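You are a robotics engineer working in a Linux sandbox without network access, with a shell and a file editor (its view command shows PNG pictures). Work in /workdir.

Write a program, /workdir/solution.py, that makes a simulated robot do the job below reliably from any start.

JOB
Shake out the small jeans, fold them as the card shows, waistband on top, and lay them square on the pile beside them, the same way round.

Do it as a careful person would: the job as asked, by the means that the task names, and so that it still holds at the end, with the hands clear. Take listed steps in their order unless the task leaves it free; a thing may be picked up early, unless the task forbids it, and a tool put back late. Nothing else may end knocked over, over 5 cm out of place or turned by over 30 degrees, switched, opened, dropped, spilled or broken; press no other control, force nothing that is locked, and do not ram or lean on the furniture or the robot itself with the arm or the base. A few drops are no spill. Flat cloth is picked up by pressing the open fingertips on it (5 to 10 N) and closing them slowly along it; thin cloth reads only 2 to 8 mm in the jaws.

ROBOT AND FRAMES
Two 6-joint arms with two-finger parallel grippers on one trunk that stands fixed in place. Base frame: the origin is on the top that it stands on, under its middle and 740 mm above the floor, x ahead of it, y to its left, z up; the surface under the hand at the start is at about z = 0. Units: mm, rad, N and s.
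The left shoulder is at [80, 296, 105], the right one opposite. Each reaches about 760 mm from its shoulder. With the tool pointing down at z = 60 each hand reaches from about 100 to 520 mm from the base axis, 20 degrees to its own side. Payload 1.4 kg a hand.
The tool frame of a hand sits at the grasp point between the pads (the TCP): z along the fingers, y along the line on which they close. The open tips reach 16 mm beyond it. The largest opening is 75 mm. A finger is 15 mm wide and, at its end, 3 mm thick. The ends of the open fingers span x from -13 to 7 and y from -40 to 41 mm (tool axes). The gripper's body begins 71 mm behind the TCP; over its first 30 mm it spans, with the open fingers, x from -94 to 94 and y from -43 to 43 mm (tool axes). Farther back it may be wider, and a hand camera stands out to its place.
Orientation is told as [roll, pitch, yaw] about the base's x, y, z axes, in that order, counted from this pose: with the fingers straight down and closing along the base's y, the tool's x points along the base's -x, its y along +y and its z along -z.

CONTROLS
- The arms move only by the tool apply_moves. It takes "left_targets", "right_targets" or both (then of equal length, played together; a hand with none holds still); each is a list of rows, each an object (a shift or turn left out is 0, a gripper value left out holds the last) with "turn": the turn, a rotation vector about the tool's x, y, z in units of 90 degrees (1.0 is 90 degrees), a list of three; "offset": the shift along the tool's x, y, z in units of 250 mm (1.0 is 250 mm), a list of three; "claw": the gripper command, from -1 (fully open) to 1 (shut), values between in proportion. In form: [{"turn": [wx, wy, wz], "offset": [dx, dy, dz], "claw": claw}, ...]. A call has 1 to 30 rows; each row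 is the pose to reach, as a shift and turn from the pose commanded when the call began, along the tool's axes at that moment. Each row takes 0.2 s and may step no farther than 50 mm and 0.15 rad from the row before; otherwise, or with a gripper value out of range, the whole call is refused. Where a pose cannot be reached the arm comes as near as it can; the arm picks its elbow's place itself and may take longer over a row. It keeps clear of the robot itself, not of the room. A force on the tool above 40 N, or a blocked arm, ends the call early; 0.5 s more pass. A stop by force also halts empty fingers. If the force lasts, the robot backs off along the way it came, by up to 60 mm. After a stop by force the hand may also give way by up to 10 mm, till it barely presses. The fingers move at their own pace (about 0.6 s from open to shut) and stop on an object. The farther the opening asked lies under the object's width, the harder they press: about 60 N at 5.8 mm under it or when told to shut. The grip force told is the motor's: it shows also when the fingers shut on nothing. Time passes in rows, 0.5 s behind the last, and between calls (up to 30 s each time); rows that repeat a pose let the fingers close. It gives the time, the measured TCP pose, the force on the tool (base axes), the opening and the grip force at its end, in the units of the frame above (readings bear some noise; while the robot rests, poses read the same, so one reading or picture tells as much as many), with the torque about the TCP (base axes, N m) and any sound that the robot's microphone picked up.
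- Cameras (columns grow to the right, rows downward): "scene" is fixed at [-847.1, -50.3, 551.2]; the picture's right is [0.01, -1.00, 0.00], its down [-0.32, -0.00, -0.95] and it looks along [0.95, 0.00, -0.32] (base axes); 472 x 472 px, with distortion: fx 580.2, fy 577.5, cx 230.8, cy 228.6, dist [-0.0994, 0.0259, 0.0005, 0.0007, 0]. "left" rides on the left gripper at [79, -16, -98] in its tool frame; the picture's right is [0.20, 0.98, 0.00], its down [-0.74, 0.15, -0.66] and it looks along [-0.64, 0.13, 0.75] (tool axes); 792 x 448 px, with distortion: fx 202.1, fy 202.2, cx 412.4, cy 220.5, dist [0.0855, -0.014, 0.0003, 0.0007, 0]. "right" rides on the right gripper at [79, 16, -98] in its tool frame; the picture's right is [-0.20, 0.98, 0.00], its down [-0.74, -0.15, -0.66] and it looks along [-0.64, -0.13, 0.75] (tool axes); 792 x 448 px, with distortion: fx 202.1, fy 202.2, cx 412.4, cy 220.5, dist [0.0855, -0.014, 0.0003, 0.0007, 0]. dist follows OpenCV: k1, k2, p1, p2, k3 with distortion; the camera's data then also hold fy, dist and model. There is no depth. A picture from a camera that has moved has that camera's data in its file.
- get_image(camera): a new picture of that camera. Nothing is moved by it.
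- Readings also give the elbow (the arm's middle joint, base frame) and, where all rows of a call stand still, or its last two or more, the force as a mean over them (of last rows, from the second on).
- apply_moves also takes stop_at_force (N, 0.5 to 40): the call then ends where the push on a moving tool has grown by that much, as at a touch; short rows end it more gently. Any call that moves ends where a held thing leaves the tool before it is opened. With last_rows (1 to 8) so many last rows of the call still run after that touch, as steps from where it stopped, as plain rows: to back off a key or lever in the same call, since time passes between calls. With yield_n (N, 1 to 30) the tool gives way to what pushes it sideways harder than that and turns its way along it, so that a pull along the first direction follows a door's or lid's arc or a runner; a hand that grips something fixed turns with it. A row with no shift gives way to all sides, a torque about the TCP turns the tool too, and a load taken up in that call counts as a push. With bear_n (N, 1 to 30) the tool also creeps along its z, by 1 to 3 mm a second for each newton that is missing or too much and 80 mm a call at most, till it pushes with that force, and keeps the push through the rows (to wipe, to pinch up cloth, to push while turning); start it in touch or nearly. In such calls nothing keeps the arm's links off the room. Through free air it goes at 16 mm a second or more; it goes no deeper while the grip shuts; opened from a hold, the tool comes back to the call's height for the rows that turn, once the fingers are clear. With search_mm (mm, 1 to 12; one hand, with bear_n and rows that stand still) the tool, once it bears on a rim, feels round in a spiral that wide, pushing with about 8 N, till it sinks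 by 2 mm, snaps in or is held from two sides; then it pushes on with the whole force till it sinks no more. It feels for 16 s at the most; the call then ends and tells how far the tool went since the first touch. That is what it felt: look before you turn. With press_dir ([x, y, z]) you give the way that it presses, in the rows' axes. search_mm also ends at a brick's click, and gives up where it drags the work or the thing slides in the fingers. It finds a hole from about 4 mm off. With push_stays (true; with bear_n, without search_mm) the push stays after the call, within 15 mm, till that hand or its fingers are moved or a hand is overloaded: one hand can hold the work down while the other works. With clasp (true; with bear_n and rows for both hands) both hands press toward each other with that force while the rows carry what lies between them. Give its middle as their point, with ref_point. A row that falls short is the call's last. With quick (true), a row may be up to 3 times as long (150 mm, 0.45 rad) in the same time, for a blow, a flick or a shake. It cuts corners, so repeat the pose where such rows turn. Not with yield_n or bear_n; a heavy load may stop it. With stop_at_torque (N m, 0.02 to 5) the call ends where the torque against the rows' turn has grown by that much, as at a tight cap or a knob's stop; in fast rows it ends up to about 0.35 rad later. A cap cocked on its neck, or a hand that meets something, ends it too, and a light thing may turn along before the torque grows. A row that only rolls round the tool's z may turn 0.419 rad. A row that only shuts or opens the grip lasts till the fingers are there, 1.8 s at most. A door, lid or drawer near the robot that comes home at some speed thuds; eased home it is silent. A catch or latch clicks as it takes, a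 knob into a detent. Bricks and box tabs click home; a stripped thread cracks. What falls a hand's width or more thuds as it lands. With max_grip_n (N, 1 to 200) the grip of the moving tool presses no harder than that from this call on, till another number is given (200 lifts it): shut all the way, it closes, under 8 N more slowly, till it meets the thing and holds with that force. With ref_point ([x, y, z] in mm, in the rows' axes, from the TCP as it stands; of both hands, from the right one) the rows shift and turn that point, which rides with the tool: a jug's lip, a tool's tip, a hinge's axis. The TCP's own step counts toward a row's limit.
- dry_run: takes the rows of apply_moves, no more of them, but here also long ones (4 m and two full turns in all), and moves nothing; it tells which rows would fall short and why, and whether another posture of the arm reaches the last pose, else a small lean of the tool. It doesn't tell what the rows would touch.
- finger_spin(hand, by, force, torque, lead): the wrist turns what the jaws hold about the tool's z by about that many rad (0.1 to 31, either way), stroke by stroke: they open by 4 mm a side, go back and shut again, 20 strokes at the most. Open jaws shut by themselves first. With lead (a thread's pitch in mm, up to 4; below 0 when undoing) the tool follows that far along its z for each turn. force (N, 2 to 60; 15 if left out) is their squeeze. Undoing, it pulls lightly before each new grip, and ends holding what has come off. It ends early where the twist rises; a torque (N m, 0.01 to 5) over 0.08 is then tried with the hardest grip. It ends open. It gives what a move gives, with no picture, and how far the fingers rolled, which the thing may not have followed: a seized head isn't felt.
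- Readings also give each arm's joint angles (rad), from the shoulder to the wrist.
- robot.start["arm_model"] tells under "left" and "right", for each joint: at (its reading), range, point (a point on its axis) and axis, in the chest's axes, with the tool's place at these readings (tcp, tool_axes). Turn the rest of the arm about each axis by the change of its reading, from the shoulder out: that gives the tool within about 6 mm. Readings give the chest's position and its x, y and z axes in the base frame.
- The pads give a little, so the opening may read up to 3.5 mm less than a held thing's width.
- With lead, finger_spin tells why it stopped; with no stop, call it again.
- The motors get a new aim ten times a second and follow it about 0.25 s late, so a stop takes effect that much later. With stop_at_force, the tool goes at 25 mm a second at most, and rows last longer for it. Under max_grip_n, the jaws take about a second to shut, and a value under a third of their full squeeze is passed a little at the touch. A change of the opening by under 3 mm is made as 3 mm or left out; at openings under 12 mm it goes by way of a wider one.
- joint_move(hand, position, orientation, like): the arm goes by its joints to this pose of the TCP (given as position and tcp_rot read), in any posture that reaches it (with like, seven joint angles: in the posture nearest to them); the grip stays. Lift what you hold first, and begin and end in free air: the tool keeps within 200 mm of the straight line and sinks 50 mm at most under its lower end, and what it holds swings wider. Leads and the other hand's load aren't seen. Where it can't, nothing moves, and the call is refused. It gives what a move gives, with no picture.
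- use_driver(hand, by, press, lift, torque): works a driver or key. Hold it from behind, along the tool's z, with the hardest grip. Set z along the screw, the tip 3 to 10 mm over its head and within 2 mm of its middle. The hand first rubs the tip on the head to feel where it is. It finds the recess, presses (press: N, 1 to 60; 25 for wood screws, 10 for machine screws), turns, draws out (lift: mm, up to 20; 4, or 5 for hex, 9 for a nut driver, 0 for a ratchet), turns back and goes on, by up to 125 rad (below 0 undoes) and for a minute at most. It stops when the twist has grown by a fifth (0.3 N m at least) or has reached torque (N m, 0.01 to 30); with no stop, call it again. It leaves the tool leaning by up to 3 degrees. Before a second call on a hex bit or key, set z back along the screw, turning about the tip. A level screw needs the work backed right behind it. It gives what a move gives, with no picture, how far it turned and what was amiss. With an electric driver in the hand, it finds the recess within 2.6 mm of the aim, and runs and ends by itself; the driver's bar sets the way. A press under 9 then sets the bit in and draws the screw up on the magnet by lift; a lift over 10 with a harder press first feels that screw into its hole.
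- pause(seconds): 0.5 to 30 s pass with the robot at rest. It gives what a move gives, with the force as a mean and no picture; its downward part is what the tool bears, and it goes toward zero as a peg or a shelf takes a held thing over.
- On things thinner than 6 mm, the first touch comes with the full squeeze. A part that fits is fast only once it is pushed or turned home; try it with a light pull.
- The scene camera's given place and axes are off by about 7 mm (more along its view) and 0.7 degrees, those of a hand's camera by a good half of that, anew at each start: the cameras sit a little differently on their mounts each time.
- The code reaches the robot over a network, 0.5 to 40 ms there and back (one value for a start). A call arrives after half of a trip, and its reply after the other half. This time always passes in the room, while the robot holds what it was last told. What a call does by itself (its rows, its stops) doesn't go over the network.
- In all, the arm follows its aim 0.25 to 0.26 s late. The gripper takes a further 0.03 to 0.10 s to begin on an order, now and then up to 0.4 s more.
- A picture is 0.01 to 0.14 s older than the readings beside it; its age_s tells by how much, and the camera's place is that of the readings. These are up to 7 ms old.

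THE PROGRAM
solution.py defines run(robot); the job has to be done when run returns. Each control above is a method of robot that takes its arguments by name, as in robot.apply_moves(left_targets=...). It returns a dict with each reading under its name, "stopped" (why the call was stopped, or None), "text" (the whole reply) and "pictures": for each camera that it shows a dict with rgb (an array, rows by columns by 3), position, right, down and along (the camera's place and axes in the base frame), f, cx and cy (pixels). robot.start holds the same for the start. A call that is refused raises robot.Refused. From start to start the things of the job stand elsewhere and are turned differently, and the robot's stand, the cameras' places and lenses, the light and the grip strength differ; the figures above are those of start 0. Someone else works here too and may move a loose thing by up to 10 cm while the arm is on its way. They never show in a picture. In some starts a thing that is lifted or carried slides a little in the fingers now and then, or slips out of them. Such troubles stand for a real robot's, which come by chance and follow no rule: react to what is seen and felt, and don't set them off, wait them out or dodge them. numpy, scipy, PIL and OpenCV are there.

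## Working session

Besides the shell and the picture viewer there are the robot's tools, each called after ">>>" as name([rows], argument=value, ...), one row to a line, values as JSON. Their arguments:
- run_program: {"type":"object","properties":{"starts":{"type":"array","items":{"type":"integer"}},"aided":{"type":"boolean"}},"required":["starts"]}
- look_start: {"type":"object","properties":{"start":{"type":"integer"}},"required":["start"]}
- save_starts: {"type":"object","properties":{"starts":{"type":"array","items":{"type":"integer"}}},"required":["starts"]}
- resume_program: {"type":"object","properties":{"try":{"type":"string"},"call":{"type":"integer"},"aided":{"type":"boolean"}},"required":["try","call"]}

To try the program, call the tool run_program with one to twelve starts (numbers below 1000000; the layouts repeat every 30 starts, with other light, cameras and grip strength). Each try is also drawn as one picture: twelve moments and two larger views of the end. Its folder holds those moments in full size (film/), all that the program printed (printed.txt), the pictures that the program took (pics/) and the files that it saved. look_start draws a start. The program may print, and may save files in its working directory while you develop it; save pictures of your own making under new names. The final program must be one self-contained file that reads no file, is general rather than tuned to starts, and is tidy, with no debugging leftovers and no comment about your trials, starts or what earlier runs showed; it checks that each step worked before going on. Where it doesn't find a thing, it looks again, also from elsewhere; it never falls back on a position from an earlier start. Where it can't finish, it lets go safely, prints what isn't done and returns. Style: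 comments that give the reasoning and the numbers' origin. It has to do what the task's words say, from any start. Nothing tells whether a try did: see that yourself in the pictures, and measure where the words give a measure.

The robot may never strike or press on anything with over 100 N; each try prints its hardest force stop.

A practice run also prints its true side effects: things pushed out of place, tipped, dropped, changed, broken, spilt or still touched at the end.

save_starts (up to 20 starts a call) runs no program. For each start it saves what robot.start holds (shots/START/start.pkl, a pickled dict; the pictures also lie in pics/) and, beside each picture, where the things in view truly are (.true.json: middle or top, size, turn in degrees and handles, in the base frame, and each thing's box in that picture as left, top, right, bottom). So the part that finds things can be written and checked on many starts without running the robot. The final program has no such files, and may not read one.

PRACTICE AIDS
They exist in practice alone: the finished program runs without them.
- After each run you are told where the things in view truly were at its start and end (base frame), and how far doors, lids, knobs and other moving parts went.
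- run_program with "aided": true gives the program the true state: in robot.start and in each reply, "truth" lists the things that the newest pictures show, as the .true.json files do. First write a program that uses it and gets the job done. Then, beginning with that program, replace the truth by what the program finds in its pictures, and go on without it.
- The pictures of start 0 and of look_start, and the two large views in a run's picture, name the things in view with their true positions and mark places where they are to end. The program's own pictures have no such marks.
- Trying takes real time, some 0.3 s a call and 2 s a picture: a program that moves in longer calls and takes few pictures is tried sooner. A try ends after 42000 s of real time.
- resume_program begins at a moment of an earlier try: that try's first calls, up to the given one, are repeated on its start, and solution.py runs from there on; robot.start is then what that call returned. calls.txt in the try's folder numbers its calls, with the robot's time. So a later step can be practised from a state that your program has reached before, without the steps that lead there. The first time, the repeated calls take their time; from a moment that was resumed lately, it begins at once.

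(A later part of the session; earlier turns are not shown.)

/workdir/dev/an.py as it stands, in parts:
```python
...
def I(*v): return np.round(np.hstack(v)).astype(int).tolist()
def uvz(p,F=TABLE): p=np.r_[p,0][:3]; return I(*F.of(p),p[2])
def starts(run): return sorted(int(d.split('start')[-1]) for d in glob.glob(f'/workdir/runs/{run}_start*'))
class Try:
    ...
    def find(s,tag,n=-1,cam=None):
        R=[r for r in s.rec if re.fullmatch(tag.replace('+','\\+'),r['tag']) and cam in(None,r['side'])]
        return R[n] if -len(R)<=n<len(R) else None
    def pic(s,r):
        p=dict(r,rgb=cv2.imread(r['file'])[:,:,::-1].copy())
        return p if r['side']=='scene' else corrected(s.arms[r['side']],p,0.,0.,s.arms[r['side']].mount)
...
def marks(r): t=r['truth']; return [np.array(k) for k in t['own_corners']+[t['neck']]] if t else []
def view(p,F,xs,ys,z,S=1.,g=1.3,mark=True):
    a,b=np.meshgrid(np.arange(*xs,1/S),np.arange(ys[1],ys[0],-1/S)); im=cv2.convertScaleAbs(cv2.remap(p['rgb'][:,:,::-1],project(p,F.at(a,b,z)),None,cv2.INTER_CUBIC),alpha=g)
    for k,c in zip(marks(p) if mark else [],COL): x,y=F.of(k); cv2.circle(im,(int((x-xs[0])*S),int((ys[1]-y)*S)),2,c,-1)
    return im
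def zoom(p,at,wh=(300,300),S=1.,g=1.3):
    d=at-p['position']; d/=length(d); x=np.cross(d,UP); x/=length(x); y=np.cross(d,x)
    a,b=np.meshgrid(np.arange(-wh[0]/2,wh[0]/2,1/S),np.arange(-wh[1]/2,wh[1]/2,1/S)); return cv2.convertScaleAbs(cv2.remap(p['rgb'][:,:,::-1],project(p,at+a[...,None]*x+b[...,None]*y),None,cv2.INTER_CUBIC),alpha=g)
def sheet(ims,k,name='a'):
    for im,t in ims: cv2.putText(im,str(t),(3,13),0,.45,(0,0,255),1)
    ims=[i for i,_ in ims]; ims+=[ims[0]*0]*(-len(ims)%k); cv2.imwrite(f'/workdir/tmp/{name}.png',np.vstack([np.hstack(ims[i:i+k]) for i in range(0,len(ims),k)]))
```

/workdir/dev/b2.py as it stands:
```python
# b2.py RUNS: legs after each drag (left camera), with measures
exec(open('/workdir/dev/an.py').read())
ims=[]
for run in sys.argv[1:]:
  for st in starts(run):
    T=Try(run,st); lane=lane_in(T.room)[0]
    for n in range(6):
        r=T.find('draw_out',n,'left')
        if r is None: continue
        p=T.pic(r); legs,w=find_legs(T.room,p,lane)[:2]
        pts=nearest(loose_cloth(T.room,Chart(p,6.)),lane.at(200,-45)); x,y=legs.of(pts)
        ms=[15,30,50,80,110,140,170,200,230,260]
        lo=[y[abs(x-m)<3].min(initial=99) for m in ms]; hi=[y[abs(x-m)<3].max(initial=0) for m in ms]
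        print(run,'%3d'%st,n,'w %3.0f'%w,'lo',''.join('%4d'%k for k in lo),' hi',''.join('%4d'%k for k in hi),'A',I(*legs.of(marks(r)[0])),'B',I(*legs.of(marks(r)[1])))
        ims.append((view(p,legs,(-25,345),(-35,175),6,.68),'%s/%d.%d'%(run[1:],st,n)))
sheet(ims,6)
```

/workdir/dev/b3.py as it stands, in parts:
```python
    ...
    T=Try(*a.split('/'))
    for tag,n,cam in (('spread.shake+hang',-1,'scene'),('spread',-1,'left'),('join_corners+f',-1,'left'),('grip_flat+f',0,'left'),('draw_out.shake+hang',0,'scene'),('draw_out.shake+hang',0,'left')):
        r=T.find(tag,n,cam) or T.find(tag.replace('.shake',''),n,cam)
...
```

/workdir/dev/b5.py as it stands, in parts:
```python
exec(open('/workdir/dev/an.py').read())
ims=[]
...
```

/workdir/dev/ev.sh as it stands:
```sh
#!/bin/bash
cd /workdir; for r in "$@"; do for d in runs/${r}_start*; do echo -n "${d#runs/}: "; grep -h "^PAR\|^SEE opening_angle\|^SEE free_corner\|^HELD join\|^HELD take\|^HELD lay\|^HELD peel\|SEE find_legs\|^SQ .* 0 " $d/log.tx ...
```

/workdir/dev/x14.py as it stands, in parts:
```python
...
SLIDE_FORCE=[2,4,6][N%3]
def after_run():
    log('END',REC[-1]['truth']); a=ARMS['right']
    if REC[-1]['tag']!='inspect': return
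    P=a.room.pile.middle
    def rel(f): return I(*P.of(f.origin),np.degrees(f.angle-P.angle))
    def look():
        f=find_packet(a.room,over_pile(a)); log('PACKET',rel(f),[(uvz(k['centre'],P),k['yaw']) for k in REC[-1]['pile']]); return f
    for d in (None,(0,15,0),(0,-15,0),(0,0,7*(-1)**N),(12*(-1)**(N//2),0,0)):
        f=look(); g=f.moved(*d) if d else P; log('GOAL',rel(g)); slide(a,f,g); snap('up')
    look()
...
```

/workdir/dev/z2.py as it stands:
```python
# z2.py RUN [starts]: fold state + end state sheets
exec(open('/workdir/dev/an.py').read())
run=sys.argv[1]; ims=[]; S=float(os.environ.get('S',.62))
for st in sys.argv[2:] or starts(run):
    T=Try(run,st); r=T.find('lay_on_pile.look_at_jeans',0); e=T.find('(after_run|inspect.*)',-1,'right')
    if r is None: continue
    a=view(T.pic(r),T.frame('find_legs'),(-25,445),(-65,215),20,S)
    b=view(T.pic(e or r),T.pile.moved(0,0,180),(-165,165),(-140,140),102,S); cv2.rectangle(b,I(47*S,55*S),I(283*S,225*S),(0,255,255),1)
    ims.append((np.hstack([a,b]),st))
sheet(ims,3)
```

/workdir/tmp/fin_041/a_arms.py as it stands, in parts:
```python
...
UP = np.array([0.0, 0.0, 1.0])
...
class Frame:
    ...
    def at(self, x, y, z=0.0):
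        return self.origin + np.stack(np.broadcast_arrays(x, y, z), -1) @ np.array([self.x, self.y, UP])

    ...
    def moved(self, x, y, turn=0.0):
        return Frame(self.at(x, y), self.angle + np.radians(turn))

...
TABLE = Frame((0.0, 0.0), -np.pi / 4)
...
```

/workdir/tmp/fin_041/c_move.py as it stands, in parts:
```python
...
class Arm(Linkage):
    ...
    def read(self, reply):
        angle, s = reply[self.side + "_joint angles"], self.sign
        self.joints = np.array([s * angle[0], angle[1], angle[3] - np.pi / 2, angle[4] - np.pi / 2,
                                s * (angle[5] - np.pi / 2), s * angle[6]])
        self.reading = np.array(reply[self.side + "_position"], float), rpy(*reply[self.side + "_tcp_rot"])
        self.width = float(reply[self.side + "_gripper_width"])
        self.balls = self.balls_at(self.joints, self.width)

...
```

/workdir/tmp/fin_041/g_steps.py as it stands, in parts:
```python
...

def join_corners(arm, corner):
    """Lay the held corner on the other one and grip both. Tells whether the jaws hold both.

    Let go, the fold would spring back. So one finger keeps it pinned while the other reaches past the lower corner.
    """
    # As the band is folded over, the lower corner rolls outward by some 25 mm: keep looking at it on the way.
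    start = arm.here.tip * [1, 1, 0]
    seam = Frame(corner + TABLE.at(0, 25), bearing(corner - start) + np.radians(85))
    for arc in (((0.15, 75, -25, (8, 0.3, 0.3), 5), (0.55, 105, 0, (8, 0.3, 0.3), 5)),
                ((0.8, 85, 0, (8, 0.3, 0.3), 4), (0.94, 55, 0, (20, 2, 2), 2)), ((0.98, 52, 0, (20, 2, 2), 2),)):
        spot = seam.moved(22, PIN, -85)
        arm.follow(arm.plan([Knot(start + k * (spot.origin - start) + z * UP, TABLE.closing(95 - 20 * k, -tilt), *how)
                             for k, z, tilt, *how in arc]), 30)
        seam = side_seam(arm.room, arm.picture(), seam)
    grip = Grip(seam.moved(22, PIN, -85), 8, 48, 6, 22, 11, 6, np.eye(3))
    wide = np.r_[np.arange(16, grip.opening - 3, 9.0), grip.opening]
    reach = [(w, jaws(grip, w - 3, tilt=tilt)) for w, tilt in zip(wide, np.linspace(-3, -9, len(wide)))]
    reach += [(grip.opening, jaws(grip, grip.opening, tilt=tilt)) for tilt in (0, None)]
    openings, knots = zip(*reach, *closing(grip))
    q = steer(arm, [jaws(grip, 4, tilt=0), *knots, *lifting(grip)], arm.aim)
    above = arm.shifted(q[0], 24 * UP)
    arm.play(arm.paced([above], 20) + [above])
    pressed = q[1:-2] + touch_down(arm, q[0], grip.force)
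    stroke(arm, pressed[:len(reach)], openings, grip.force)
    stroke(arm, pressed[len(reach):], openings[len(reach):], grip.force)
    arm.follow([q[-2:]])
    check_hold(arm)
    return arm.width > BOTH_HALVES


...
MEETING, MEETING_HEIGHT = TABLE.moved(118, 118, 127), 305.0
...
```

>>> run_program(starts=[48,86,119,147,200,165,221,259,294,312,330,381], aided=true)

```text
start 48: the program ran to its end; ended at 283 s after 191 calls; force stops 0; side effects: none; picture: runs/041_start48/film.png
truly, at the start (base frame, mm): small jeans middle [207.0, -163.0, 19.0], its own corners (two of the hem, then the upper outer ends) [[234.0, -453.0, 10.0], [304.0, -182.0, 5.0], [293.0, -188.0, 8.0], [194.0, -122.0, 2.0]], the middle of its top edge [275.0, -94.0, 3.0], 39% lying open; folded small jeans middle [494.0, -481.0, 64.0], turned -45.0 degrees; folded small jeans middle [484.0, -484.0, 39.0], turned -44.0 degrees; folded small jeans middle [495.0, -481.0, 13.0], turned -46.0 degrees; jeans folding card middle [532.0, -3.0, 133.0], turned -45.0 degrees
truly, at the end (base frame, mm): small jeans middle [491.0, -472.0, 93.0], its own corners (two of the hem, then the upper outer ends) [[432.0, -459.0, 90.0], [456.0, -465.0, 91.0], [534.0, -370.0, 113.0], [522.0, -370.0, 99.0]], the middle of its top edge [615.0, -433.0, 95.0], 23% lying open; folded small jeans middle [494.0, -481.0, 64.0], turned -45.0 degrees; folded small jeans middle [484.0, -484.0, 39.0], turned -44.0 degrees; folded small jeans middle [495.0, -481.0, 13.0], turned -46.0 degrees; jeans folding card middle [532.0, -3.0, 133.0], turned -45.0 degrees

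start 86: the program ran to its end; ended at 294 s after 201 calls; force stops 0; side effects: none; picture: runs/041_start86/film.png
truly, at the start (base frame, mm): small jeans middle [200.0, -177.0, 19.0], its own corners (two of the hem, then the upper outer ends) [[151.0, -464.0, 10.0], [288.0, -220.0, 5.0], [276.0, -223.0, 8.0], [198.0, -134.0, 2.0]], the middle of its top edge [283.0, -127.0, 3.0], 39% lying open; folded small jeans middle [494.0, -481.0, 64.0], turned -45.0 degrees; folded small jeans middle [484.0, -484.0, 39.0], turned -44.0 degrees; folded small jeans middle [495.0, -481.0, 13.0], turned -46.0 degrees; jeans folding card middle [545.0, -67.0, 133.0], turned -41.0 degrees
truly, at the end (base frame, mm): small jeans middle [478.0, -478.0, 93.0], its own corners (two of the hem, then the upper outer ends) [[410.0, -477.0, 78.0], [407.0, -484.0, 82.0], [537.0, -393.0, 112.0], [528.0, -390.0, 106.0]], the middle of its top edge [612.0, -464.0, 90.0], 22% lying open; folded small jeans middle [494.0, -481.0, 64.0], turned -45.0 degrees; folded small jeans middle [484.0, -484.0, 39.0], turned -44.0 degrees; folded small jeans middle [495.0, -481.0, 13.0], turned -46.0 degrees

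start 119: the program ran to its end; ended at 291 s after 201 calls; force stops 0; side effects: none; picture: runs/041_start119/film.png
truly, at the start (base frame, mm): small jeans middle [236.0, -154.0, 19.0], its own corners (two of the hem, then the upper outer ends) [[158.0, -435.0, 10.0], [319.0, -207.0, 5.0], [307.0, -208.0, 8.0], [239.0, -111.0, 2.0]], the middle of its top edge [324.0, -114.0, 3.0], 39% lying open; folded small jeans middle [494.0, -481.0, 64.0], turned -45.0 degrees; folded small jeans middle [484.0, -484.0, 39.0], turned -44.0 degrees; jeans folding card middle [394.0, 41.0, 133.0], turned -39.0 degrees; folded small jeans middle [495.0, -481.0, 13.0], turned -46.0 degrees
truly, at the end (base frame, mm): small jeans middle [498.0, -473.0, 94.0], its own corners (two of the hem, then the upper outer ends) [[441.0, -447.0, 85.0], [445.0, -467.0, 86.0], [558.0, -374.0, 121.0], [570.0, -398.0, 106.0]], the middle of its top edge [583.0, -434.0, 89.0], 23% lying open; folded small jeans middle [494.0, -481.0, 64.0], turned -45.0 degrees; folded small jeans middle [484.0, -484.0, 39.0], turned -44.0 degrees; folded small jeans middle [495.0, -481.0, 13.0], turned -46.0 degrees; jeans folding card middle [394.0, 41.0, 133.0], turned -39.0 degrees

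start 147: the program ran to its end; ended at 380 s after 257 calls; force stops 0; side effects: none; picture: runs/041_start147/film.png
truly, at the start (base frame, mm): small jeans middle [196.0, -109.0, 19.0], its own corners (two of the hem, then the upper outer ends) [[179.0, -400.0, 10.0], [289.0, -143.0, 5.0], [277.0, -147.0, 8.0], [190.0, -67.0, 2.0]], the middle of its top edge [274.0, -51.0, 3.0], 39% lying open; folded small jeans middle [494.0, -481.0, 64.0], turned -45.0 degrees; folded small jeans middle [484.0, -484.0, 39.0], turned -44.0 degrees; folded small jeans middle [495.0, -481.0, 13.0], turned -46.0 degrees; jeans folding card middle [436.0, 13.0, 133.0], turned -57.0 degrees
truly, at the end (base frame, mm): small jeans middle [505.0, -477.0, 95.0], its own corners (two of the hem, then the upper outer ends) [[465.0, -472.0, 80.0], [463.0, -462.0, 79.0], [540.0, -372.0, 113.0], [532.0, -382.0, 100.0]], the middle of its top edge [625.0, -450.0, 117.0], 21% lying open; folded small jeans middle [494.0, -481.0, 64.0], turned -45.0 degrees; folded small jeans middle [484.0, -484.0, 39.0], turned -44.0 degrees; folded small jeans middle [495.0, -481.0, 13.0], turned -46.0 degrees; jeans folding card middle [436.0, 13.0, 133.0], turned -57.0 degrees

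start 200: the program ran to its end; ended at 343 s after 232 calls; force stops 0; side effects: none; picture: runs/041_start200/film.png
truly, at the start (base frame, mm): small jeans middle [297.0, -219.0, 19.0], its own corners (two of the hem, then the upper outer ends) [[271.0, -509.0, 10.0], [389.0, -256.0, 5.0], [377.0, -259.0, 8.0], [292.0, -177.0, 2.0]], the middle of its top edge [377.0, -164.0, 3.0], 39% lying open; jeans folding card middle [536.0, -94.0, 133.0], turned -43.0 degrees; folded small jeans middle [529.0, -516.0, 64.0], turned -45.0 degrees; folded small jeans middle [520.0, -519.0, 39.0], turned -44.0 degrees; folded small jeans middle [531.0, -516.0, 13.0], turned -46.0 degrees
truly, at the end (base frame, mm): small jeans middle [533.0, -514.0, 93.0], its own corners (two of the hem, then the upper outer ends) [[459.0, -533.0, 79.0], [437.0, -526.0, 79.0], [577.0, -400.0, 113.0], [583.0, -423.0, 96.0]], the middle of its top edge [649.0, -492.0, 100.0], 22% lying open; folded small jeans middle [529.0, -516.0, 64.0], turned -45.0 degrees; folded small jeans middle [520.0, -519.0, 39.0], turned -44.0 degrees; folded small jeans middle [531.0, -516.0, 13.0], turned -46.0 degrees

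start 165: the program ran to its end; ended at 305 s after 219 calls; force stops 0; side effects: none; picture: runs/041_start165/film.png
truly, at the start (base frame, mm): small jeans middle [214.0, -73.0, 19.0], its own corners (two of the hem, then the upper outer ends) [[195.0, -364.0, 10.0], [306.0, -107.0, 5.0], [295.0, -111.0, 8.0], [208.0, -31.0, 2.0]], the middle of its top edge [292.0, -16.0, 3.0], 39% lying open; folded small jeans middle [494.0, -481.0, 64.0], turned -45.0 degrees; folded small jeans middle [484.0, -484.0, 39.0], turned -44.0 degrees; folded small jeans middle [495.0, -481.0, 13.0], turned -46.0 degrees; jeans folding card middle [425.0, 17.0, 133.0], turned -55.0 degrees
truly, at the end (base frame, mm): small jeans middle [493.0, -474.0, 93.0], its own corners (two of the hem, then the upper outer ends) [[430.0, -493.0, 85.0], [442.0, -505.0, 83.0], [546.0, -379.0, 123.0], [519.0, -365.0, 100.0]], the middle of its top edge [600.0, -433.0, 98.0], 24% lying open; folded small jeans middle [494.0, -481.0, 64.0], turned -45.0 degrees; folded small jeans middle [484.0, -484.0, 39.0], turned -44.0 degrees; folded small jeans middle [495.0, -481.0, 13.0], turned -46.0 degrees; jeans folding card middle [431.0, 22.0, 133.0], turned -54.0 degrees

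start 221: the program ran to its end; ended at 298 s after 202 calls; force stops 0; side effects: none; picture: runs/041_start221/film.png
truly, at the start (base frame, mm): small jeans middle [210.0, -84.0, 19.0], its own corners (two of the hem, then the upper outer ends) [[161.0, -371.0, 10.0], [299.0, -128.0, 5.0], [287.0, -130.0, 8.0], [209.0, -41.0, 2.0]], the middle of its top edge [294.0, -35.0, 3.0], 39% lying open; folded small jeans middle [494.0, -481.0, 64.0], turned -45.0 degrees; jeans folding card middle [552.0, -133.0, 133.0], turned -48.0 degrees; folded small jeans middle [484.0, -484.0, 39.0], turned -44.0 degrees; folded small jeans middle [495.0, -481.0, 13.0], turned -46.0 degrees
truly, at the end (base frame, mm): small jeans middle [510.0, -477.0, 91.0], its own corners (two of the hem, then the upper outer ends) [[438.0, -474.0, 80.0], [448.0, -470.0, 84.0], [548.0, -378.0, 116.0], [542.0, -374.0, 107.0]], the middle of its top edge [640.0, -439.0, 85.0], 24% lying open; folded small jeans middle [494.0, -481.0, 64.0], turned -45.0 degrees; folded small jeans middle [484.0, -484.0, 39.0], turned -44.0 degrees; folded small jeans middle [495.0, -481.0, 13.0], turned -46.0 degrees; jeans folding card middle [552.0, -133.0, 133.0], turned -48.0 degrees

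start 259: the program ran to its end; ended at 275 s after 191 calls; force stops 0; side effects: none; picture: runs/041_start259/film.png
truly, at the start (base frame, mm): small jeans middle [221.0, -106.0, 19.0], its own corners (two of the hem, then the upper outer ends) [[202.0, -396.0, 10.0], [314.0, -140.0, 5.0], [302.0, -144.0, 8.0], [215.0, -63.0, 2.0]], the middle of its top edge [299.0, -48.0, 3.0], 39% lying open; folded small jeans middle [494.0, -481.0, 64.0], turned -45.0 degrees; folded small jeans middle [484.0, -484.0, 39.0], turned -44.0 degrees; jeans folding card middle [399.0, 42.0, 133.0], turned -39.0 degrees; folded small jeans middle [495.0, -481.0, 13.0], turned -46.0 degrees
truly, at the end (base frame, mm): small jeans middle [495.0, -477.0, 91.0], its own corners (two of the hem, then the upper outer ends) [[424.0, -463.0, 79.0], [437.0, -470.0, 84.0], [555.0, -381.0, 111.0], [536.0, -390.0, 101.0]], the middle of its top edge [628.0, -451.0, 85.0], 23% lying open; folded small jeans middle [494.0, -481.0, 64.0], turned -45.0 degrees; folded small jeans middle [484.0, -484.0, 39.0], turned -44.0 degrees; folded small jeans middle [495.0, -481.0, 13.0], turned -46.0 degrees; jeans folding card middle [399.0, 42.0, 133.0], turned -39.0 degrees

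start 294: the program ran to its end; ended at 314 s after 214 calls; force stops 0; side effects: none; picture: runs/041_start294/film.png
truly, at the start (base frame, mm): small jeans middle [217.0, -162.0, 19.0], its own corners (two of the hem, then the upper outer ends) [[269.0, -448.0, 10.0], [316.0, -172.0, 5.0], [305.0, -179.0, 8.0], [201.0, -122.0, 2.0]], the middle of its top edge [279.0, -87.0, 3.0], 39% lying open; folded small jeans middle [494.0, -481.0, 64.0], turned -45.0 degrees; jeans folding card middle [530.0, -110.0, 133.0], turned -50.0 degrees; folded small jeans middle [484.0, -484.0, 39.0], turned -44.0 degrees; folded small jeans middle [495.0, -481.0, 13.0], turned -46.0 degrees
truly, at the end (base frame, mm): small jeans middle [508.0, -474.0, 92.0], its own corners (two of the hem, then the upper outer ends) [[461.0, -479.0, 79.0], [467.0, -465.0, 83.0], [551.0, -365.0, 112.0], [542.0, -393.0, 97.0]], the middle of its top edge [632.0, -435.0, 89.0], 23% lying open; folded small jeans middle [494.0, -481.0, 64.0], turned -45.0 degrees; folded small jeans middle [484.0, -484.0, 39.0], turned -44.0 degrees; folded small jeans middle [495.0, -481.0, 13.0], turned -46.0 degrees

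start 312: the program ran to its end; ended at 296 s after 200 calls; force stops 0; side effects: none; picture: runs/041_start312/film.png
truly, at the start (base frame, mm): small jeans middle [217.0, -128.0, 19.0], its own corners (two of the hem, then the upper outer ends) [[225.0, -419.0, 10.0], [312.0, -153.0, 5.0], [301.0, -158.0, 8.0], [207.0, -86.0, 2.0]], the middle of its top edge [290.0, -63.0, 3.0], 39% lying open; folded small jeans middle [529.0, -516.0, 64.0], turned -45.0 degrees; folded small jeans middle [520.0, -519.0, 39.0], turned -44.0 degrees; folded small jeans middle [531.0, -516.0, 13.0], turned -46.0 degrees; jeans folding card middle [578.0, -46.0, 133.0], turned -45.0 degrees
truly, at the end (base frame, mm): small jeans middle [532.0, -519.0, 92.0], its own corners (two of the hem, then the upper outer ends) [[465.0, -536.0, 79.0], [472.0, -545.0, 81.0], [581.0, -417.0, 114.0], [582.0, -431.0, 99.0]], the middle of its top edge [659.0, -499.0, 90.0], 22% lying open; folded small jeans middle [529.0, -516.0, 64.0], turned -45.0 degrees; folded small jeans middle [520.0, -519.0, 39.0], turned -44.0 degrees; folded small jeans middle [531.0, -516.0, 13.0], turned -46.0 degrees

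start 330: the program ran to its end; ended at 277 s after 193 calls; force stops 0; side effects: none; picture: runs/041_start330/film.png
truly, at the start (base frame, mm): small jeans middle [211.0, -97.0, 19.0], its own corners (two of the hem, then the upper outer ends) [[241.0, -387.0, 9.0], [308.0, -116.0, 5.0], [297.0, -121.0, 8.0], [198.0, -57.0, 2.0]], the middle of its top edge [279.0, -27.0, 3.0], 39% lying open; folded small jeans middle [459.0, -445.0, 64.0], turned -45.0 degrees; folded small jeans middle [449.0, -448.0, 39.0], turned -44.0 degrees; folded small jeans middle [460.0, -445.0, 13.0], turned -46.0 degrees; jeans folding card middle [509.0, -61.0, 133.0], turned -51.0 degrees
truly, at the end (base frame, mm): small jeans middle [462.0, -441.0, 93.0], its own corners (two of the hem, then the upper outer ends) [[405.0, -441.0, 79.0], [395.0, -445.0, 79.0], [520.0, -344.0, 121.0], [517.0, -349.0, 102.0]], the middle of its top edge [595.0, -417.0, 94.0], 22% lying open; folded small jeans middle [459.0, -445.0, 64.0], turned -45.0 degrees; folded small jeans middle [449.0, -448.0, 39.0], turned -44.0 degrees; folded small jeans middle [460.0, -445.0, 13.0], turned -46.0 degrees; jeans folding card middle [509.0, -61.0, 133.0], turned -51.0 degrees

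start 381: the program ran to its end; ended at 292 s after 200 calls; force stops 0; side effects: none; picture: runs/041_start381/film.png
truly, at the start (base frame, mm): small jeans middle [201.0, -65.0, 19.0], its own corners (two of the hem, then the upper outer ends) [[181.0, -355.0, 9.0], [293.0, -100.0, 5.0], [282.0, -103.0, 8.0], [196.0, -22.0, 2.0]], the middle of its top edge [280.0, -8.0, 4.0], 39% lying open; folded small jeans middle [494.0, -481.0, 64.0], turned -45.0 degrees; jeans folding card middle [505.0, -97.0, 133.0], turned -45.0 degrees; folded small jeans middle [484.0, -484.0, 39.0], turned -44.0 degrees; folded small jeans middle [495.0, -481.0, 13.0], turned -46.0 degrees
truly, at the end (base frame, mm): small jeans middle [494.0, -482.0, 92.0], its own corners (two of the hem, then the upper outer ends) [[425.0, -482.0, 79.0], [444.0, -495.0, 83.0], [547.0, -387.0, 112.0], [538.0, -389.0, 103.0]], the middle of its top edge [628.0, -454.0, 89.0], 23% lying open; folded small jeans middle [494.0, -481.0, 64.0], turned -45.0 degrees; folded small jeans middle [484.0, -484.0, 39.0], turned -44.0 degrees; folded small jeans middle [495.0, -481.0, 13.0], turned -46.0 degrees
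```

```bash
cd /workdir; cp -r fin tmp/fin_041; dev/ev.sh 041; cat > dev/b6.py <<'E'
# slide tests
exec(open('/workdir/dev/an.py').read())
ims=[]
for st in starts(sys.argv[1]):
    T=Try(sys.argv[1],st); P=T.pile
    R=[r for r in T.rec if r['tag']=='after_run' and r['side']=='right']
    pk=[eval(l[7:l.index(']')+1]) for l in T.log if l.startswith('PACKET')]; go=[eval(l[5:]) for l in T.log if l.startswith('GOAL')]
    com=np.array([uvz(r['truth']['centre'],P)[:2] for r in R]); pk=np.array(pk)
    print('%3d F%d'%(st,[2,4,6][st//30%12%3]),pk[0],com[0],' | '.join('%s>%s %s'%(np.array(g)-pk[i],pk[i+1]-pk[i],com[i+1]-com[i]) for i,g in enumerate(go)).replace('  ',' '),I([r['truth']['top_z'] for r in R]))
    for i in (0,1,5):
        im=view(T.pic(R[i]),P.moved(0,0,180),(-150,150),(-125,125),105,.85); cv2.rectangle(im,I(32*.85,40*.85),I(268*.85,210*.85),(0,255,255),1); ims.append((im,'%d.%d'%(st,i)))
sheet(ims,6)
E
python3 dev/b6.py 041
```

```text
041_start119: p 6.3 T 3.6 a 98.7  [498, 39] J 5.6 L 6.6 R 4.6 legs (F[121, 85]@1 127) legs (F[125, 78]@-5 123) P 11.6 
041_start147: p 8.7 T 3.9 a 96.9  [463, 38] J 8.4 L 5.9 R 4.5 legs (F[117, 73]@-16 162) legs (F[101, 75]@-13 159) legs (F[116, 72]@-13 167) legs (F[112, 78]@-13 165) legs (F[115, 78]@-13 168) legs (F[117, 77]@-13 171) P 9.5 P 12.0 
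041_start165: p 8.0 T 4.2 a 98.3  [493, 40] J 2.4 a 98.5  [483, 50] J 7.7 L 7.7 R 4.5 legs (F[103, 80]@-9 147) P 10.1 
041_start200: p 5.3 T 3.1 a 91.5  [512, 33] J 6.5 L 5.9 R 4.7 legs (F[123, 12]@-6 213) legs (F[101, 37]@-8 167) legs (F[104, 46]@-8 157) legs (F[104, 42]@-6 156) legs (F[104, 46]@-7 157) P 10.8 
041_start221: p 4.8 T 3.1 a 111  [421, 26] J 5.5 L 5.0 R 4.4 legs (F[90, 104]@-11 121) legs (F[79, 78]@-11 125) P 11.5 
041_start259: p 6.3 T 3.0 a 94.1  [468, 36] J 7.8 L 6.3 R 4.8 legs (F[85, 82]@-5 116) P 10.7 
041_start294: p 5.0 T 4.7 a 97.6  [494, 39] J 7.4 L 6.2 R 5.3 legs (F[104, 129]@-11 119) legs (F[99, 83]@-9 125) P 8.4 P 11.2 
041_start312: p 5.0 T 3.1 a 96.9  [526, 35] J 7.3 L 6.2 R 4.8 legs (F[88, 77]@-10 122) legs (F[99, 81]@-5 125) P 11.2 
041_start330: p 4.9 T 3.2 a 89.2  [459, 33] J 7.5 L 5.8 R 7.5 legs (F[63, 107]@-16 115) P 10.1 
041_start381: p 5.0 T 3.0 a 107  [449, 28] J 8.0 L 6.5 R 4.5 legs (F[96, 47]@-10 120) legs (F[100, 63]@-9 114) P 11.2 
041_start48: p 5.1 T 3.9 a 97.8  [479, 42] J 6.9 L 6.4 R 4.6 legs (F[146, 79]@-8 138) P 11.3 
041_start86: p 4.8 T 4.2 a 92.7  [482, 51] J 5.8 L 7.0 R 5.4 legs (F[93, 61]@-10 136) legs (F[101, 86]@-8 131) P 12.5 
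 48 F4 [-1  8  0] [ 4 10] [ 1 -8 0]>[0 0 0] [0 0] | [ 1 15 0]>[-1 0 0] [0 1] | [ 0 -15  0]>[1 0 0] [ 0 -2] | [ 0 0 -7]>[0 0 0] [0 0] | [12 0 0]>[ 1 -1 0] [ 0 -1] [123, 124, 123, 125, 124, 124]
 86 F6 [-9  7 -2] [-6 12] [ 9 -7 2]>[2 0 0] [-1 -1] | [ 1 15 0]>[-2 0 0] [-1 5] | [ -1 -15  0]>[1 1 0] [ 0 -3] | [0 0 7]>[0 0 1] [0 0] | [-12  0  0]>[-1 0 0] [-1 0] [130, 130, 129, 131, 131, 131]
119 F2 [ 3  1 -1] [8 3] [-3 -1 1]>[ 0 -1 0] [0 0] | [ 1 15 0]>[2 1 0] [0 1] | [ 0 -15  0]>[ 1 -1 0] [ 0 -1] | [ 0 0 -7]>[-3 -1 0] [0 0] | [-12  1  0]>[2 0 0] [0 0] [125, 125, 125, 128, 128, 128]
147 F4 [ 3  6 -1] [11 -4] [-3 -6 1]>[-1 0 0] [0 0] | [ 0 15 0]>[0 2 0] [-1 1] | [ 0 -15  0]>[-1 -3 1] [ 0 -3] | [0 0 7]>[ 1 1 -1] [0 2] | [12 0 0]>[1 0 1] [ 1 -1] [128, 127, 127, 127, 127, 127]
165 F6 [ 2 -2  1] [5 1] [-2 2 -1]>[0 0 0] [-1 0] | [ 0 15 0]>[0 3 0] [0 5] | [ 1 -15  0]>[-2 -1 1] [0 0] | [ 0 0 -7]>[ 1 0 -1] [0 0] | [12 0 0]>[0 1 1] [0 0] [127, 126, 125, 125, 125, 125]
200 F2 [ 6  7 -2] [ 6 -1] [-6 -7 2]>[2 2 0] [-1 -1] | [ 1 15 0]>[-1 2 0] [0 1] | [ 0 -15  0]>[ 0 -1 1] [ 0 -1] | [0 0 7]>[ 0 -2 -1] [0 0] | [-12  1  0]>[-1 0 0] [-1 1] [131, 131, 131, 131, 131, 131]
221 F4 [  6 -10   6] [15 -8] [-6 10 -6]>[-1 -1 0] [-1 1] | [-2 15 0]>[0 2 1] [0 0] | [ 1 -15  0]>[ 1 -3 -2] [ 1 -2] | [ 0 0 -7]>[0 0 0] [0 0] | [-12 -1  0]>[-1 0 0] [-1 1] [120, 120, 120, 120, 120, 121]
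259 F6 [-3 -3  0] [4 2] [3 3 0]>[0 0 0] [0 0] | [ 0 15 0]>[0 2 0] [-1 1] | [ 0 -15  0]>[ 1 -3 0] [ 1 -1] | [0 0 7]>[-1 0 0] [0 0] | [12 0 0]>[1 0 0] [0 0] [120, 120, 121, 121, 122, 121]
294 F2 [ 5 -3  4] [14 -4] [-5 3 -4]>[ 1 0 -1] [0 0] | [-1 15 0]>[-1 0 0] [0 0] | [ 1 -15  0]>[ 2 -1 1] [-1 -1] | [ 0 0 -7]>[-1 0 -1] [0 0] | [12 1 0]>[1 0 1] [2 0] [117, 117, 117, 118, 118, 118]
312 F4 [-4  2 -1] [ 1 -4] [ 4 -2 1]>[ 0 -1 0] [0 0] | [ 1 15 0]>[1 2 0] [-1 1] | [ -1 -15  0]>[ 0 -3 0] [ 0 -1] | [0 0 7]>[-1 -1 0] [0 0] | [-12  1  0]>[-1 2 0] [0 0] [116, 116, 116, 117, 117, 117]
330 F6 [2 2 0] [6 1] [-2 -2 0]>[0 0 0] [0 0] | [ 0 15 0]>[-1 0 -1] [0 1] | [ 0 -15  0]>[0 0 1] [ 0 -1] | [ 0 0 -7]>[ 0 -1 0] [ 0 -1] | [-12  0  0]>[-3 1 0] [-1 1] [122, 122, 124, 125, 125, 126]
381 F2 [-7 -1  2] [-1  0] [ 7 1 -2]>[ 0 -1 0] [ 0 -1] | [-1 15 0]>[1 4 0] [0 2] | [ 0 -15  0]>[-1 -5 -1] [ 0 -2] | [0 0 7]>[0 0 1] [0 0] | [12 1 0]>[ 1 -1 -1] [0 0] [122, 122, 123, 123, 123, 123]
```

View /workdir/tmp/a.png

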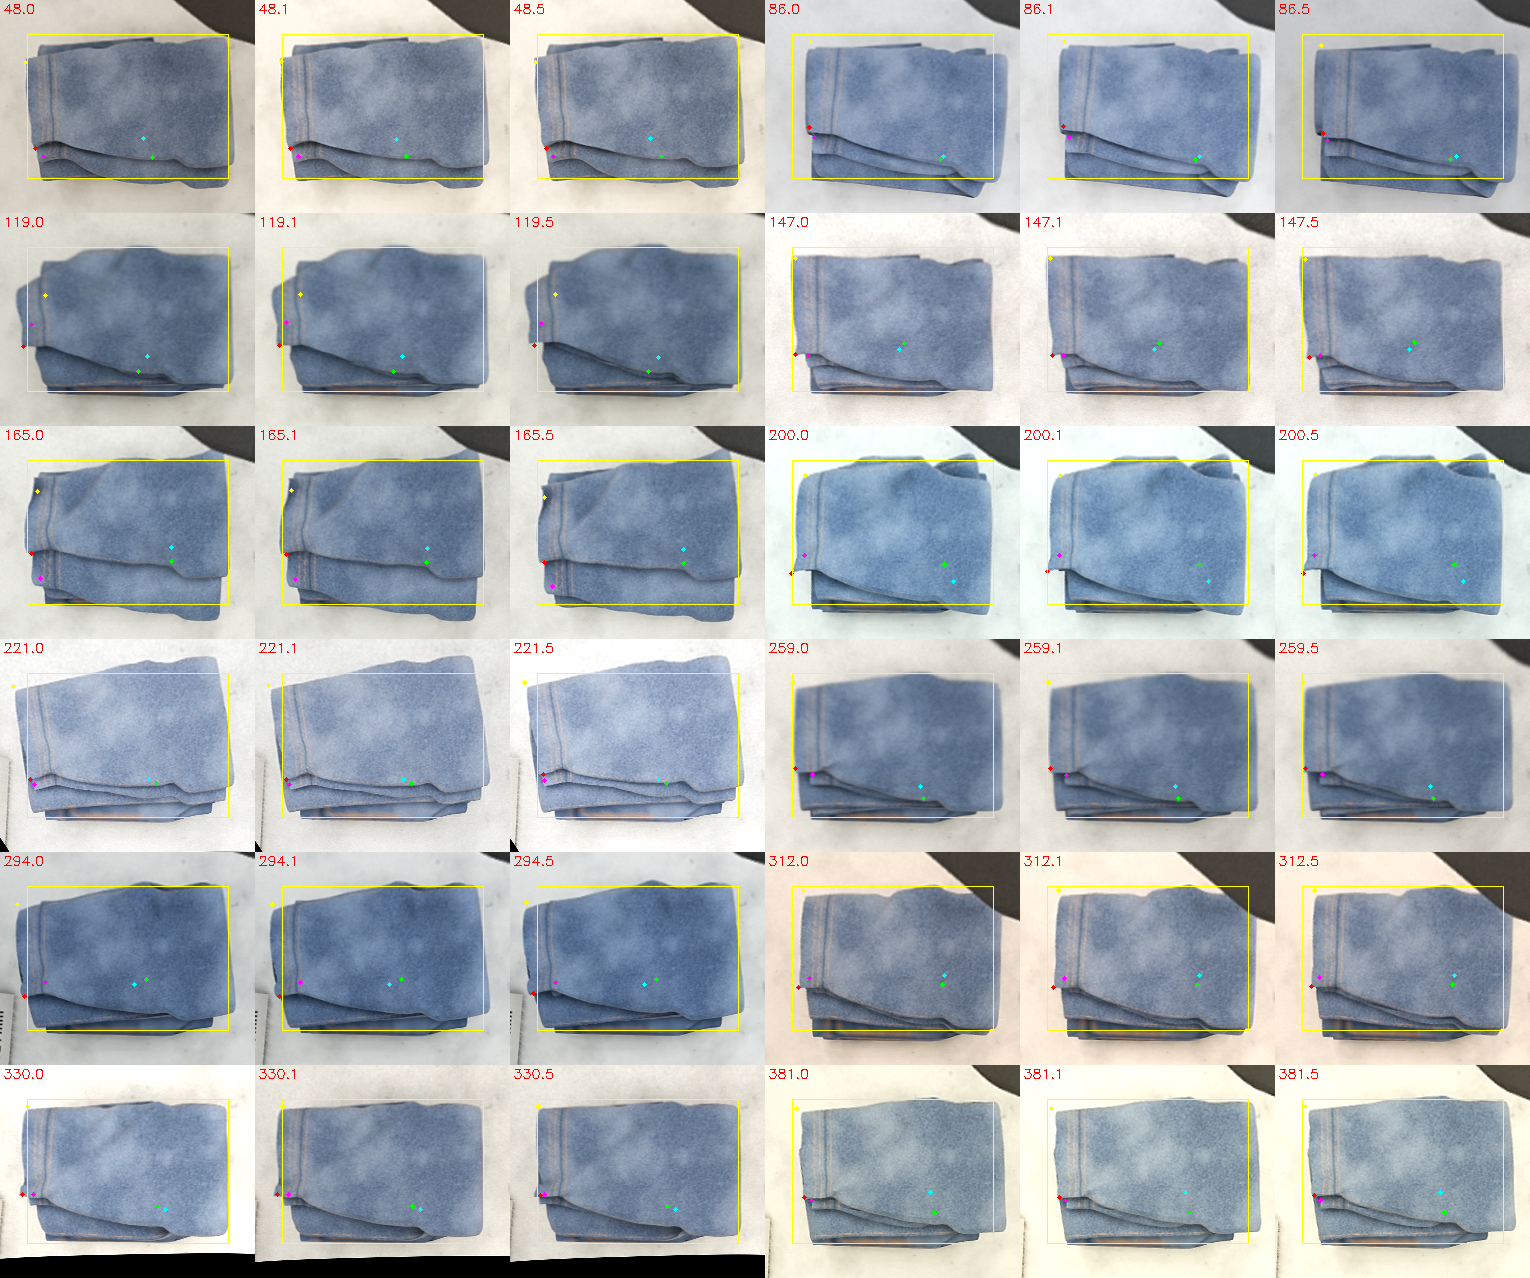

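```bash
cd /workdir && for s in 221 259; do grep -A14 "^GOAL" runs/041_start$s/log.txt | sed -n '15,42p' | grep "move slide\|GOAL" | sed 's/cpu.*tip/tip/' ; done; python3 dev/z2.py 041; cat dev/z3.py dev/y10.py
```

```text
  move slide r 12 t 251.9 tip [700, 21, 127] err [-1, -1, 1] F [0, 0, 0] w 69.7 
  move slide.touch_down r 3 t 253.1 tip [699, 20, 99] err [7, 2, 14] F [2, -1, 3] w 69.7 
  move slide r 3 t 254.2 tip [695, 20, 99] err [17, 3, 13] F [2, -3, 3] w 69.7 
  move slide r 2 t 255.2 tip [687, 19, 98] err [19, 5, 11] F [1, 0, 1] w 69.7 
  move slide r 1 t 255.9 tip [683, 18, 98] err [18, 5, 10] F [0, 0, 1] w 69.7 
  move slide r 6 t 257.7 tip [683, 17, 154] err [0, -1, 1] F [2, 1, 1] w 69.7 
GOAL [6, -24, 7]
  move slide r 12 t 263.7 tip [700, 19, 129] err [0, -3, 3] F [1, -1, 1] w 69.5 
  move slide.touch_down r 2 t 264.7 tip [699, 22, 124] err [0, -2, 1] F [-2, -1, 0] w 69.5 
  move slide.touch_down r 2 t 265.6 tip [700, 22, 127] err [0, -1, 2] F [0, 0, 0] w 69.5 
  move slide.touch_down r 3 t 267.0 tip [700, 22, 98] err [9, 2, 13] F [3, -1, 4] w 69.5 
  move slide r 3 t 268.1 tip [703, 23, 97] err [-2, 2, 13] F [0, 0, 4] w 69.5 
  move slide r 2 t 269.2 tip [708, 22, 96] err [-7, 0, 11] F [-5, 2, 3] w 69.5 
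  move slide r 2 t 270.1 tip [713, 23, 97] err [-8, -1, 10] F [-1, 0, 4] w 69.5 
  move slide r 6 t 271.9 tip [715, 22, 153] err [2, -1, 1] F [0, 0, 0] w 69.5 
GOAL [6, -12, -2]
  move slide r 12 t 277.9 tip [702, 23, 126] err [-1, 0, 0] F [-3, 1, -2] w 70.1 
  move slide.touch_down r 3 t 279.1 tip [702, 22, 99] err [8, 2, 13] F [3, -1, 3] w 69.9 
GOAL [-3, 12, 0]
  move slide r 12 t 229.8 tip [690, 12, 124] err [-1, -1, 1] F [-1, 0, -1] w 70.3 
  move slide.touch_down r 3 t 230.9 tip [689, 14, 95] err [14, 7, 21] F [-1, 0, 4] w 70.3 
  move slide r 3 t 232.0 tip [686, 13, 95] err [25, 6, 20] F [1, -1, 3] w 70.3 
  move slide r 2 t 232.9 tip [679, 12, 95] err [29, 5, 19] F [3, -2, 3] w 70.3 
  move slide r 1 t 233.6 tip [676, 13, 95] err [30, 5, 20] F [2, -3, 3] w 70.3 
  move slide r 6 t 235.3 tip [675, 13, 150] err [-1, 0, 0] F [-3, 2, -2] w 70.3 
GOAL [-3, -16, 0]
  move slide r 12 t 241.2 tip [690, 12, 128] err [1, -1, 5] F [0, 0, -1] w 69.9 
  move slide.touch_down r 2 t 242.1 tip [689, 13, 119] err [0, -1, 0] F [-1, 0, -1] w 69.9 
  move slide.touch_down r 2 t 243.1 tip [690, 13, 123] err [1, -2, 1] F [-1, 0, -1] w 69.9 
  move slide.touch_down r 3 t 244.2 tip [689, 13, 94] err [15, 3, 20] F [2, -1, 7] w 69.9 
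  move slide r 3 t 245.3 tip [692, 13, 94] err [5, 3, 21] F [0, 1, 7] w 69.9 
  move slide r 2 t 246.2 tip [695, 12, 93] err [-3, 2, 21] F [-3, 2, 7] w 69.9 
  move slide r 2 t 247.1 tip [699, 13, 93] err [-8, 2, 21] F [-3, 2, 7] w 69.9 
  move slide r 6 t 248.8 tip [697, 12, 147] err [-2, -1, -1] F [-2, 1, -2] w 69.9 
GOAL [-2, -4, 7]
exec(open('/workdir/dev/an.py').read())
ims=[]; W=int(os.environ.get('W',215))
for a in sys.argv[1:]:
    T=Try(*a.split('/')); band=MEETING
    R=lambda tag,n:cv2.convertScaleAbs(cv2.imread(T.find(tag,n,'right')['file'])[::-1,::-1][:,150:598],alpha=1.5)
    ims.append((R('grip_flat+sq',1),a+' open'))
    for tag,n in (('f',1),('sq',1),('f',2),('sq',2),('f',3)):
        r=T.find('grip_flat+'+tag,n,'left'); ims.append((zoom(T.pic(r),band.at(30,0,230),(240,240),W/240,1.6),f'L {tag}{n}'))
    r=T.find('draw_out+hang',0,'left'); ims.append((zoom(T.pic(r),r['tip']-200*UP,(600,600),W/600),'hang'))
sheet([(cv2.resize(i,(W,W)),t) for i,t in ims],7)
exec(open('/workdir/dev/an.py').read())
run=sys.argv[1]
for st in starts(run):
    T=Try(run,st); out=[]
    for tag,n in [s.split(':') for s in sys.argv[2].split(',')]:
        r=T.find(tag,int(n),'left')
        if r is None or not r['truth']: continue
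        R=r['turn']; out.append(' '.join('%4d%4d%4d'%tuple(I(((k-r['tip'])@R)[[2,1,0]]*[1,1,-1])) for k in marks(r)[2:]))
    print('%3d'%st,' | '.join(out))
```

View /workdir/tmp/a.png

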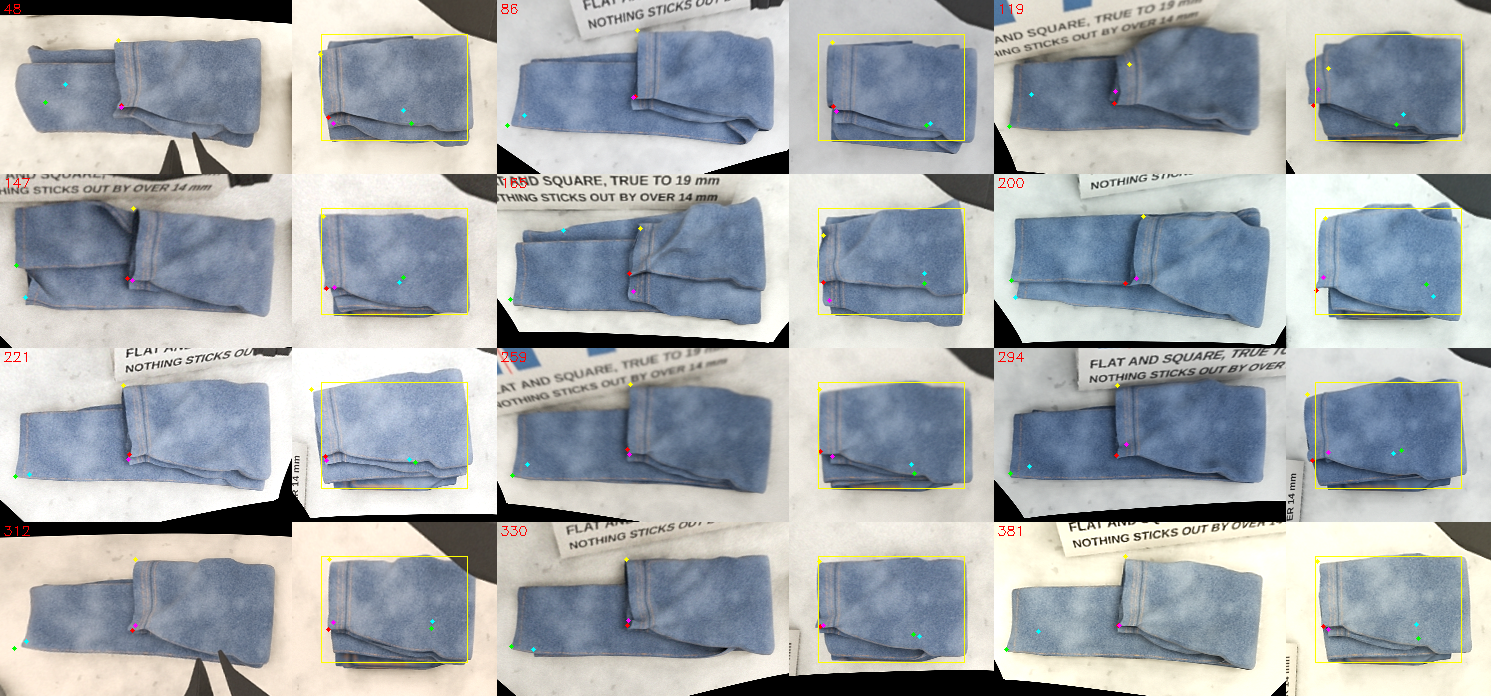

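```bash
cd /workdir && for r in 040 041; do python3 dev/y10.py $r "hoist+f:-1,draw_out+hang:0"; done; python3 dev/b2.py 041 | cut -c1-18,118-; cp tmp/a.png tmp/b.png; cat > dev/b7.py <<'E'
# b7.py RUN/start...: join, hand-over and hang
exec(open('/workdir/dev/an.py').read())
ims=[]; W=220
for a in sys.argv[1:]:
    T=Try(*a.split('/')); band=MEETING
    R=lambda tag,n:cv2.convertScaleAbs(cv2.imread(T.find(tag,n,'right')['file'])[::-1,::-1][:,150:598],alpha=1.5)
    r=T.find('spread',-1,'left'); ims.append((zoom(T.pic(r),marks(r)[4],(330,330),W/330),a))
    ims.append((R('join_corners',-1),'over'))
    r=T.find('join_corners+f',-1,'left'); ims.append((zoom(T.pic(r),r['tip']-20*UP,(220,220),1),'joined'))
    ims.append((R('grip_flat+sq',0),'open')); ims.append((R('grip_flat+sq',1),'shut'))
    r=T.find('grip_flat+f',3,'left'); ims.append((zoom(T.pic(r),band.at(30,0,230),(240,240),W/240,1.6),'L'))
    r=T.find('draw_out+hang',0,'scene'); ims.append((zoom(T.pic(r),r['tip']-320*UP+TABLE.at(40,0),(680,680),W/680),'hang'))
sheet([(cv2.resize(i,(W,W)),t) for i,t in ims],7)
E
python3 dev/b7.py 041/119 041/147 041/165 041/200 041/259
```

```text
 34    1   3   0   -5   6   4  -47 -55 -37 |  -27  13  70  -13  42  53   51  70  43
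 61   -2   0   5   10   3   5  -33 -73 -50 |  -28  12  73    2  36  41   51  55  28
 85    0   3   4   15   7   2   16 -80 -51 |  -26  11  72  -15  24  68   21  84  32
 97    3   3   5   12   5   5   -9 -73 -65 |  -27  10  75  -16  29  66   38  73  25
126  -10   2  -2    4   6  -6  -11 -72 -49 |  -40  10  67  -23  18  64  -32 -16 -13
159   -7  -1  -1   -6   2  -8   -5 -76 -53 |  -32   6  69  -34  16  59   43  67  24
188   -2  10   2    2  13   1   -8 -64 -50 |  -39  13  72  -33  21  69   33  80  36
223   -9   2   8    8   4   7  -40 -71 -43 |  -33   4  61  -17  13  60   49  38  11
250   11   3  -8   20   6  -7   38 -66 -77 |  -18  10  56   -6  20  56   43  67  17
287    0   6   7  -18   8  15  -40 -54 -25 |  -32   6  65  -51   8  76    7  70  35
316   -9   2  10   15   2   5  -18 -72 -41 |  -30   9  74  -12  32  65   27  72  30
358    5   7  -4    4   9 -16  -22 -63 -65 |  -29  23  78  -26  31  65   30  87  28
 48   -8  -1   0   11   4   3   -8 -76 -49 |  -31   6  76  -14  20  75  -30 -41  -3
 86    4  14   0    9  15   7    3 -68 -53 |  -26   7  57  -18  15  57   41  63  24
119  -19   4   1    0   6  -3    0 -79 -22 |  -48  13  72  -28  12  70  -60 -38  -7
147    0  10  -1    4  12  -8    9 -65 -63 |  -34  20  83  -32  29  76   43  75  34
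165    2   2  -5   -1   6   3  -15 -72 -38 |  -27   8  62  -31  18  72  -21 -29   3
200    0   4   2   21   6  -8   30 -63 -83 |  -29  13  72  -12  34  60   35  68  14
221   -8   6   0   -5   9   4  -26 -69 -37 |  -43   7  70  -40  16  74  -43 -37  -6
259    6   8  -6    6  10  -8  -49 -47 -54 |  -28  17  68  -27  25  68   28  84  28
294  -11   3  -7   18   6 -14  -49 -45 -28 |  -38  18  74   -6  13  61  -44 -21 -23
312   -4   8   4   20   9   0   35 -70 -57 |  -40  11  70  -16  20  63   26  73  30
330   -7  -1   0   15   2  -6    3 -73 -61 |  -30  17  70  -10  35  52   33  68  32
381   -1   7   1    6   9   1  -42 -57 -52 |  -33  15  77  -26  30  74   30  78  26
041  48 0 w 138 lo [80, 79]
041  86 0 w 136 lo [22, 29]
041  86 1 w 131 lo [21, 27]
041 119 0 w 127 lo[34, 65]
041 119 1 w 124 lo[36, 63]
041 147 0 w 163 lo [45, 15]
041 147 1 w 159 lo [29, 16]
041 147 2 w 168 lo[26, 16]
041 147 3 w 165 lo[22, 16]
041 147 4 w 168 lo[19, 16]
041 147 5 w 171 lo[17, 16]
041 165 0 w 147 lo[82, 124]
041 200 0 w 213 lo [18, 12]
041 200 1 w 167 lo[19, 10]
041 200 2 w 156 lo[13, 8]
041 200 3 w 156 lo[13, 10]
041 200 4 w 157 lo[14, 7]
041 221 0 w 121 lo28, 3]
041 221 1 w 125 lo24, 10]
041 259 0 w 116 lo25, 26]
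041 294 0 w 119 lo[42, 13]
041 294 1 w 125 lo[32, 23]
041 312 0 w 122 lo[22, 15]
041 312 1 w 125 lo18, 19]
041 330 0 w 115 lo [35, 8]
041 381 0 w 120 lo[51, 48]
041 381 1 w 114 lo[47, 39]
```

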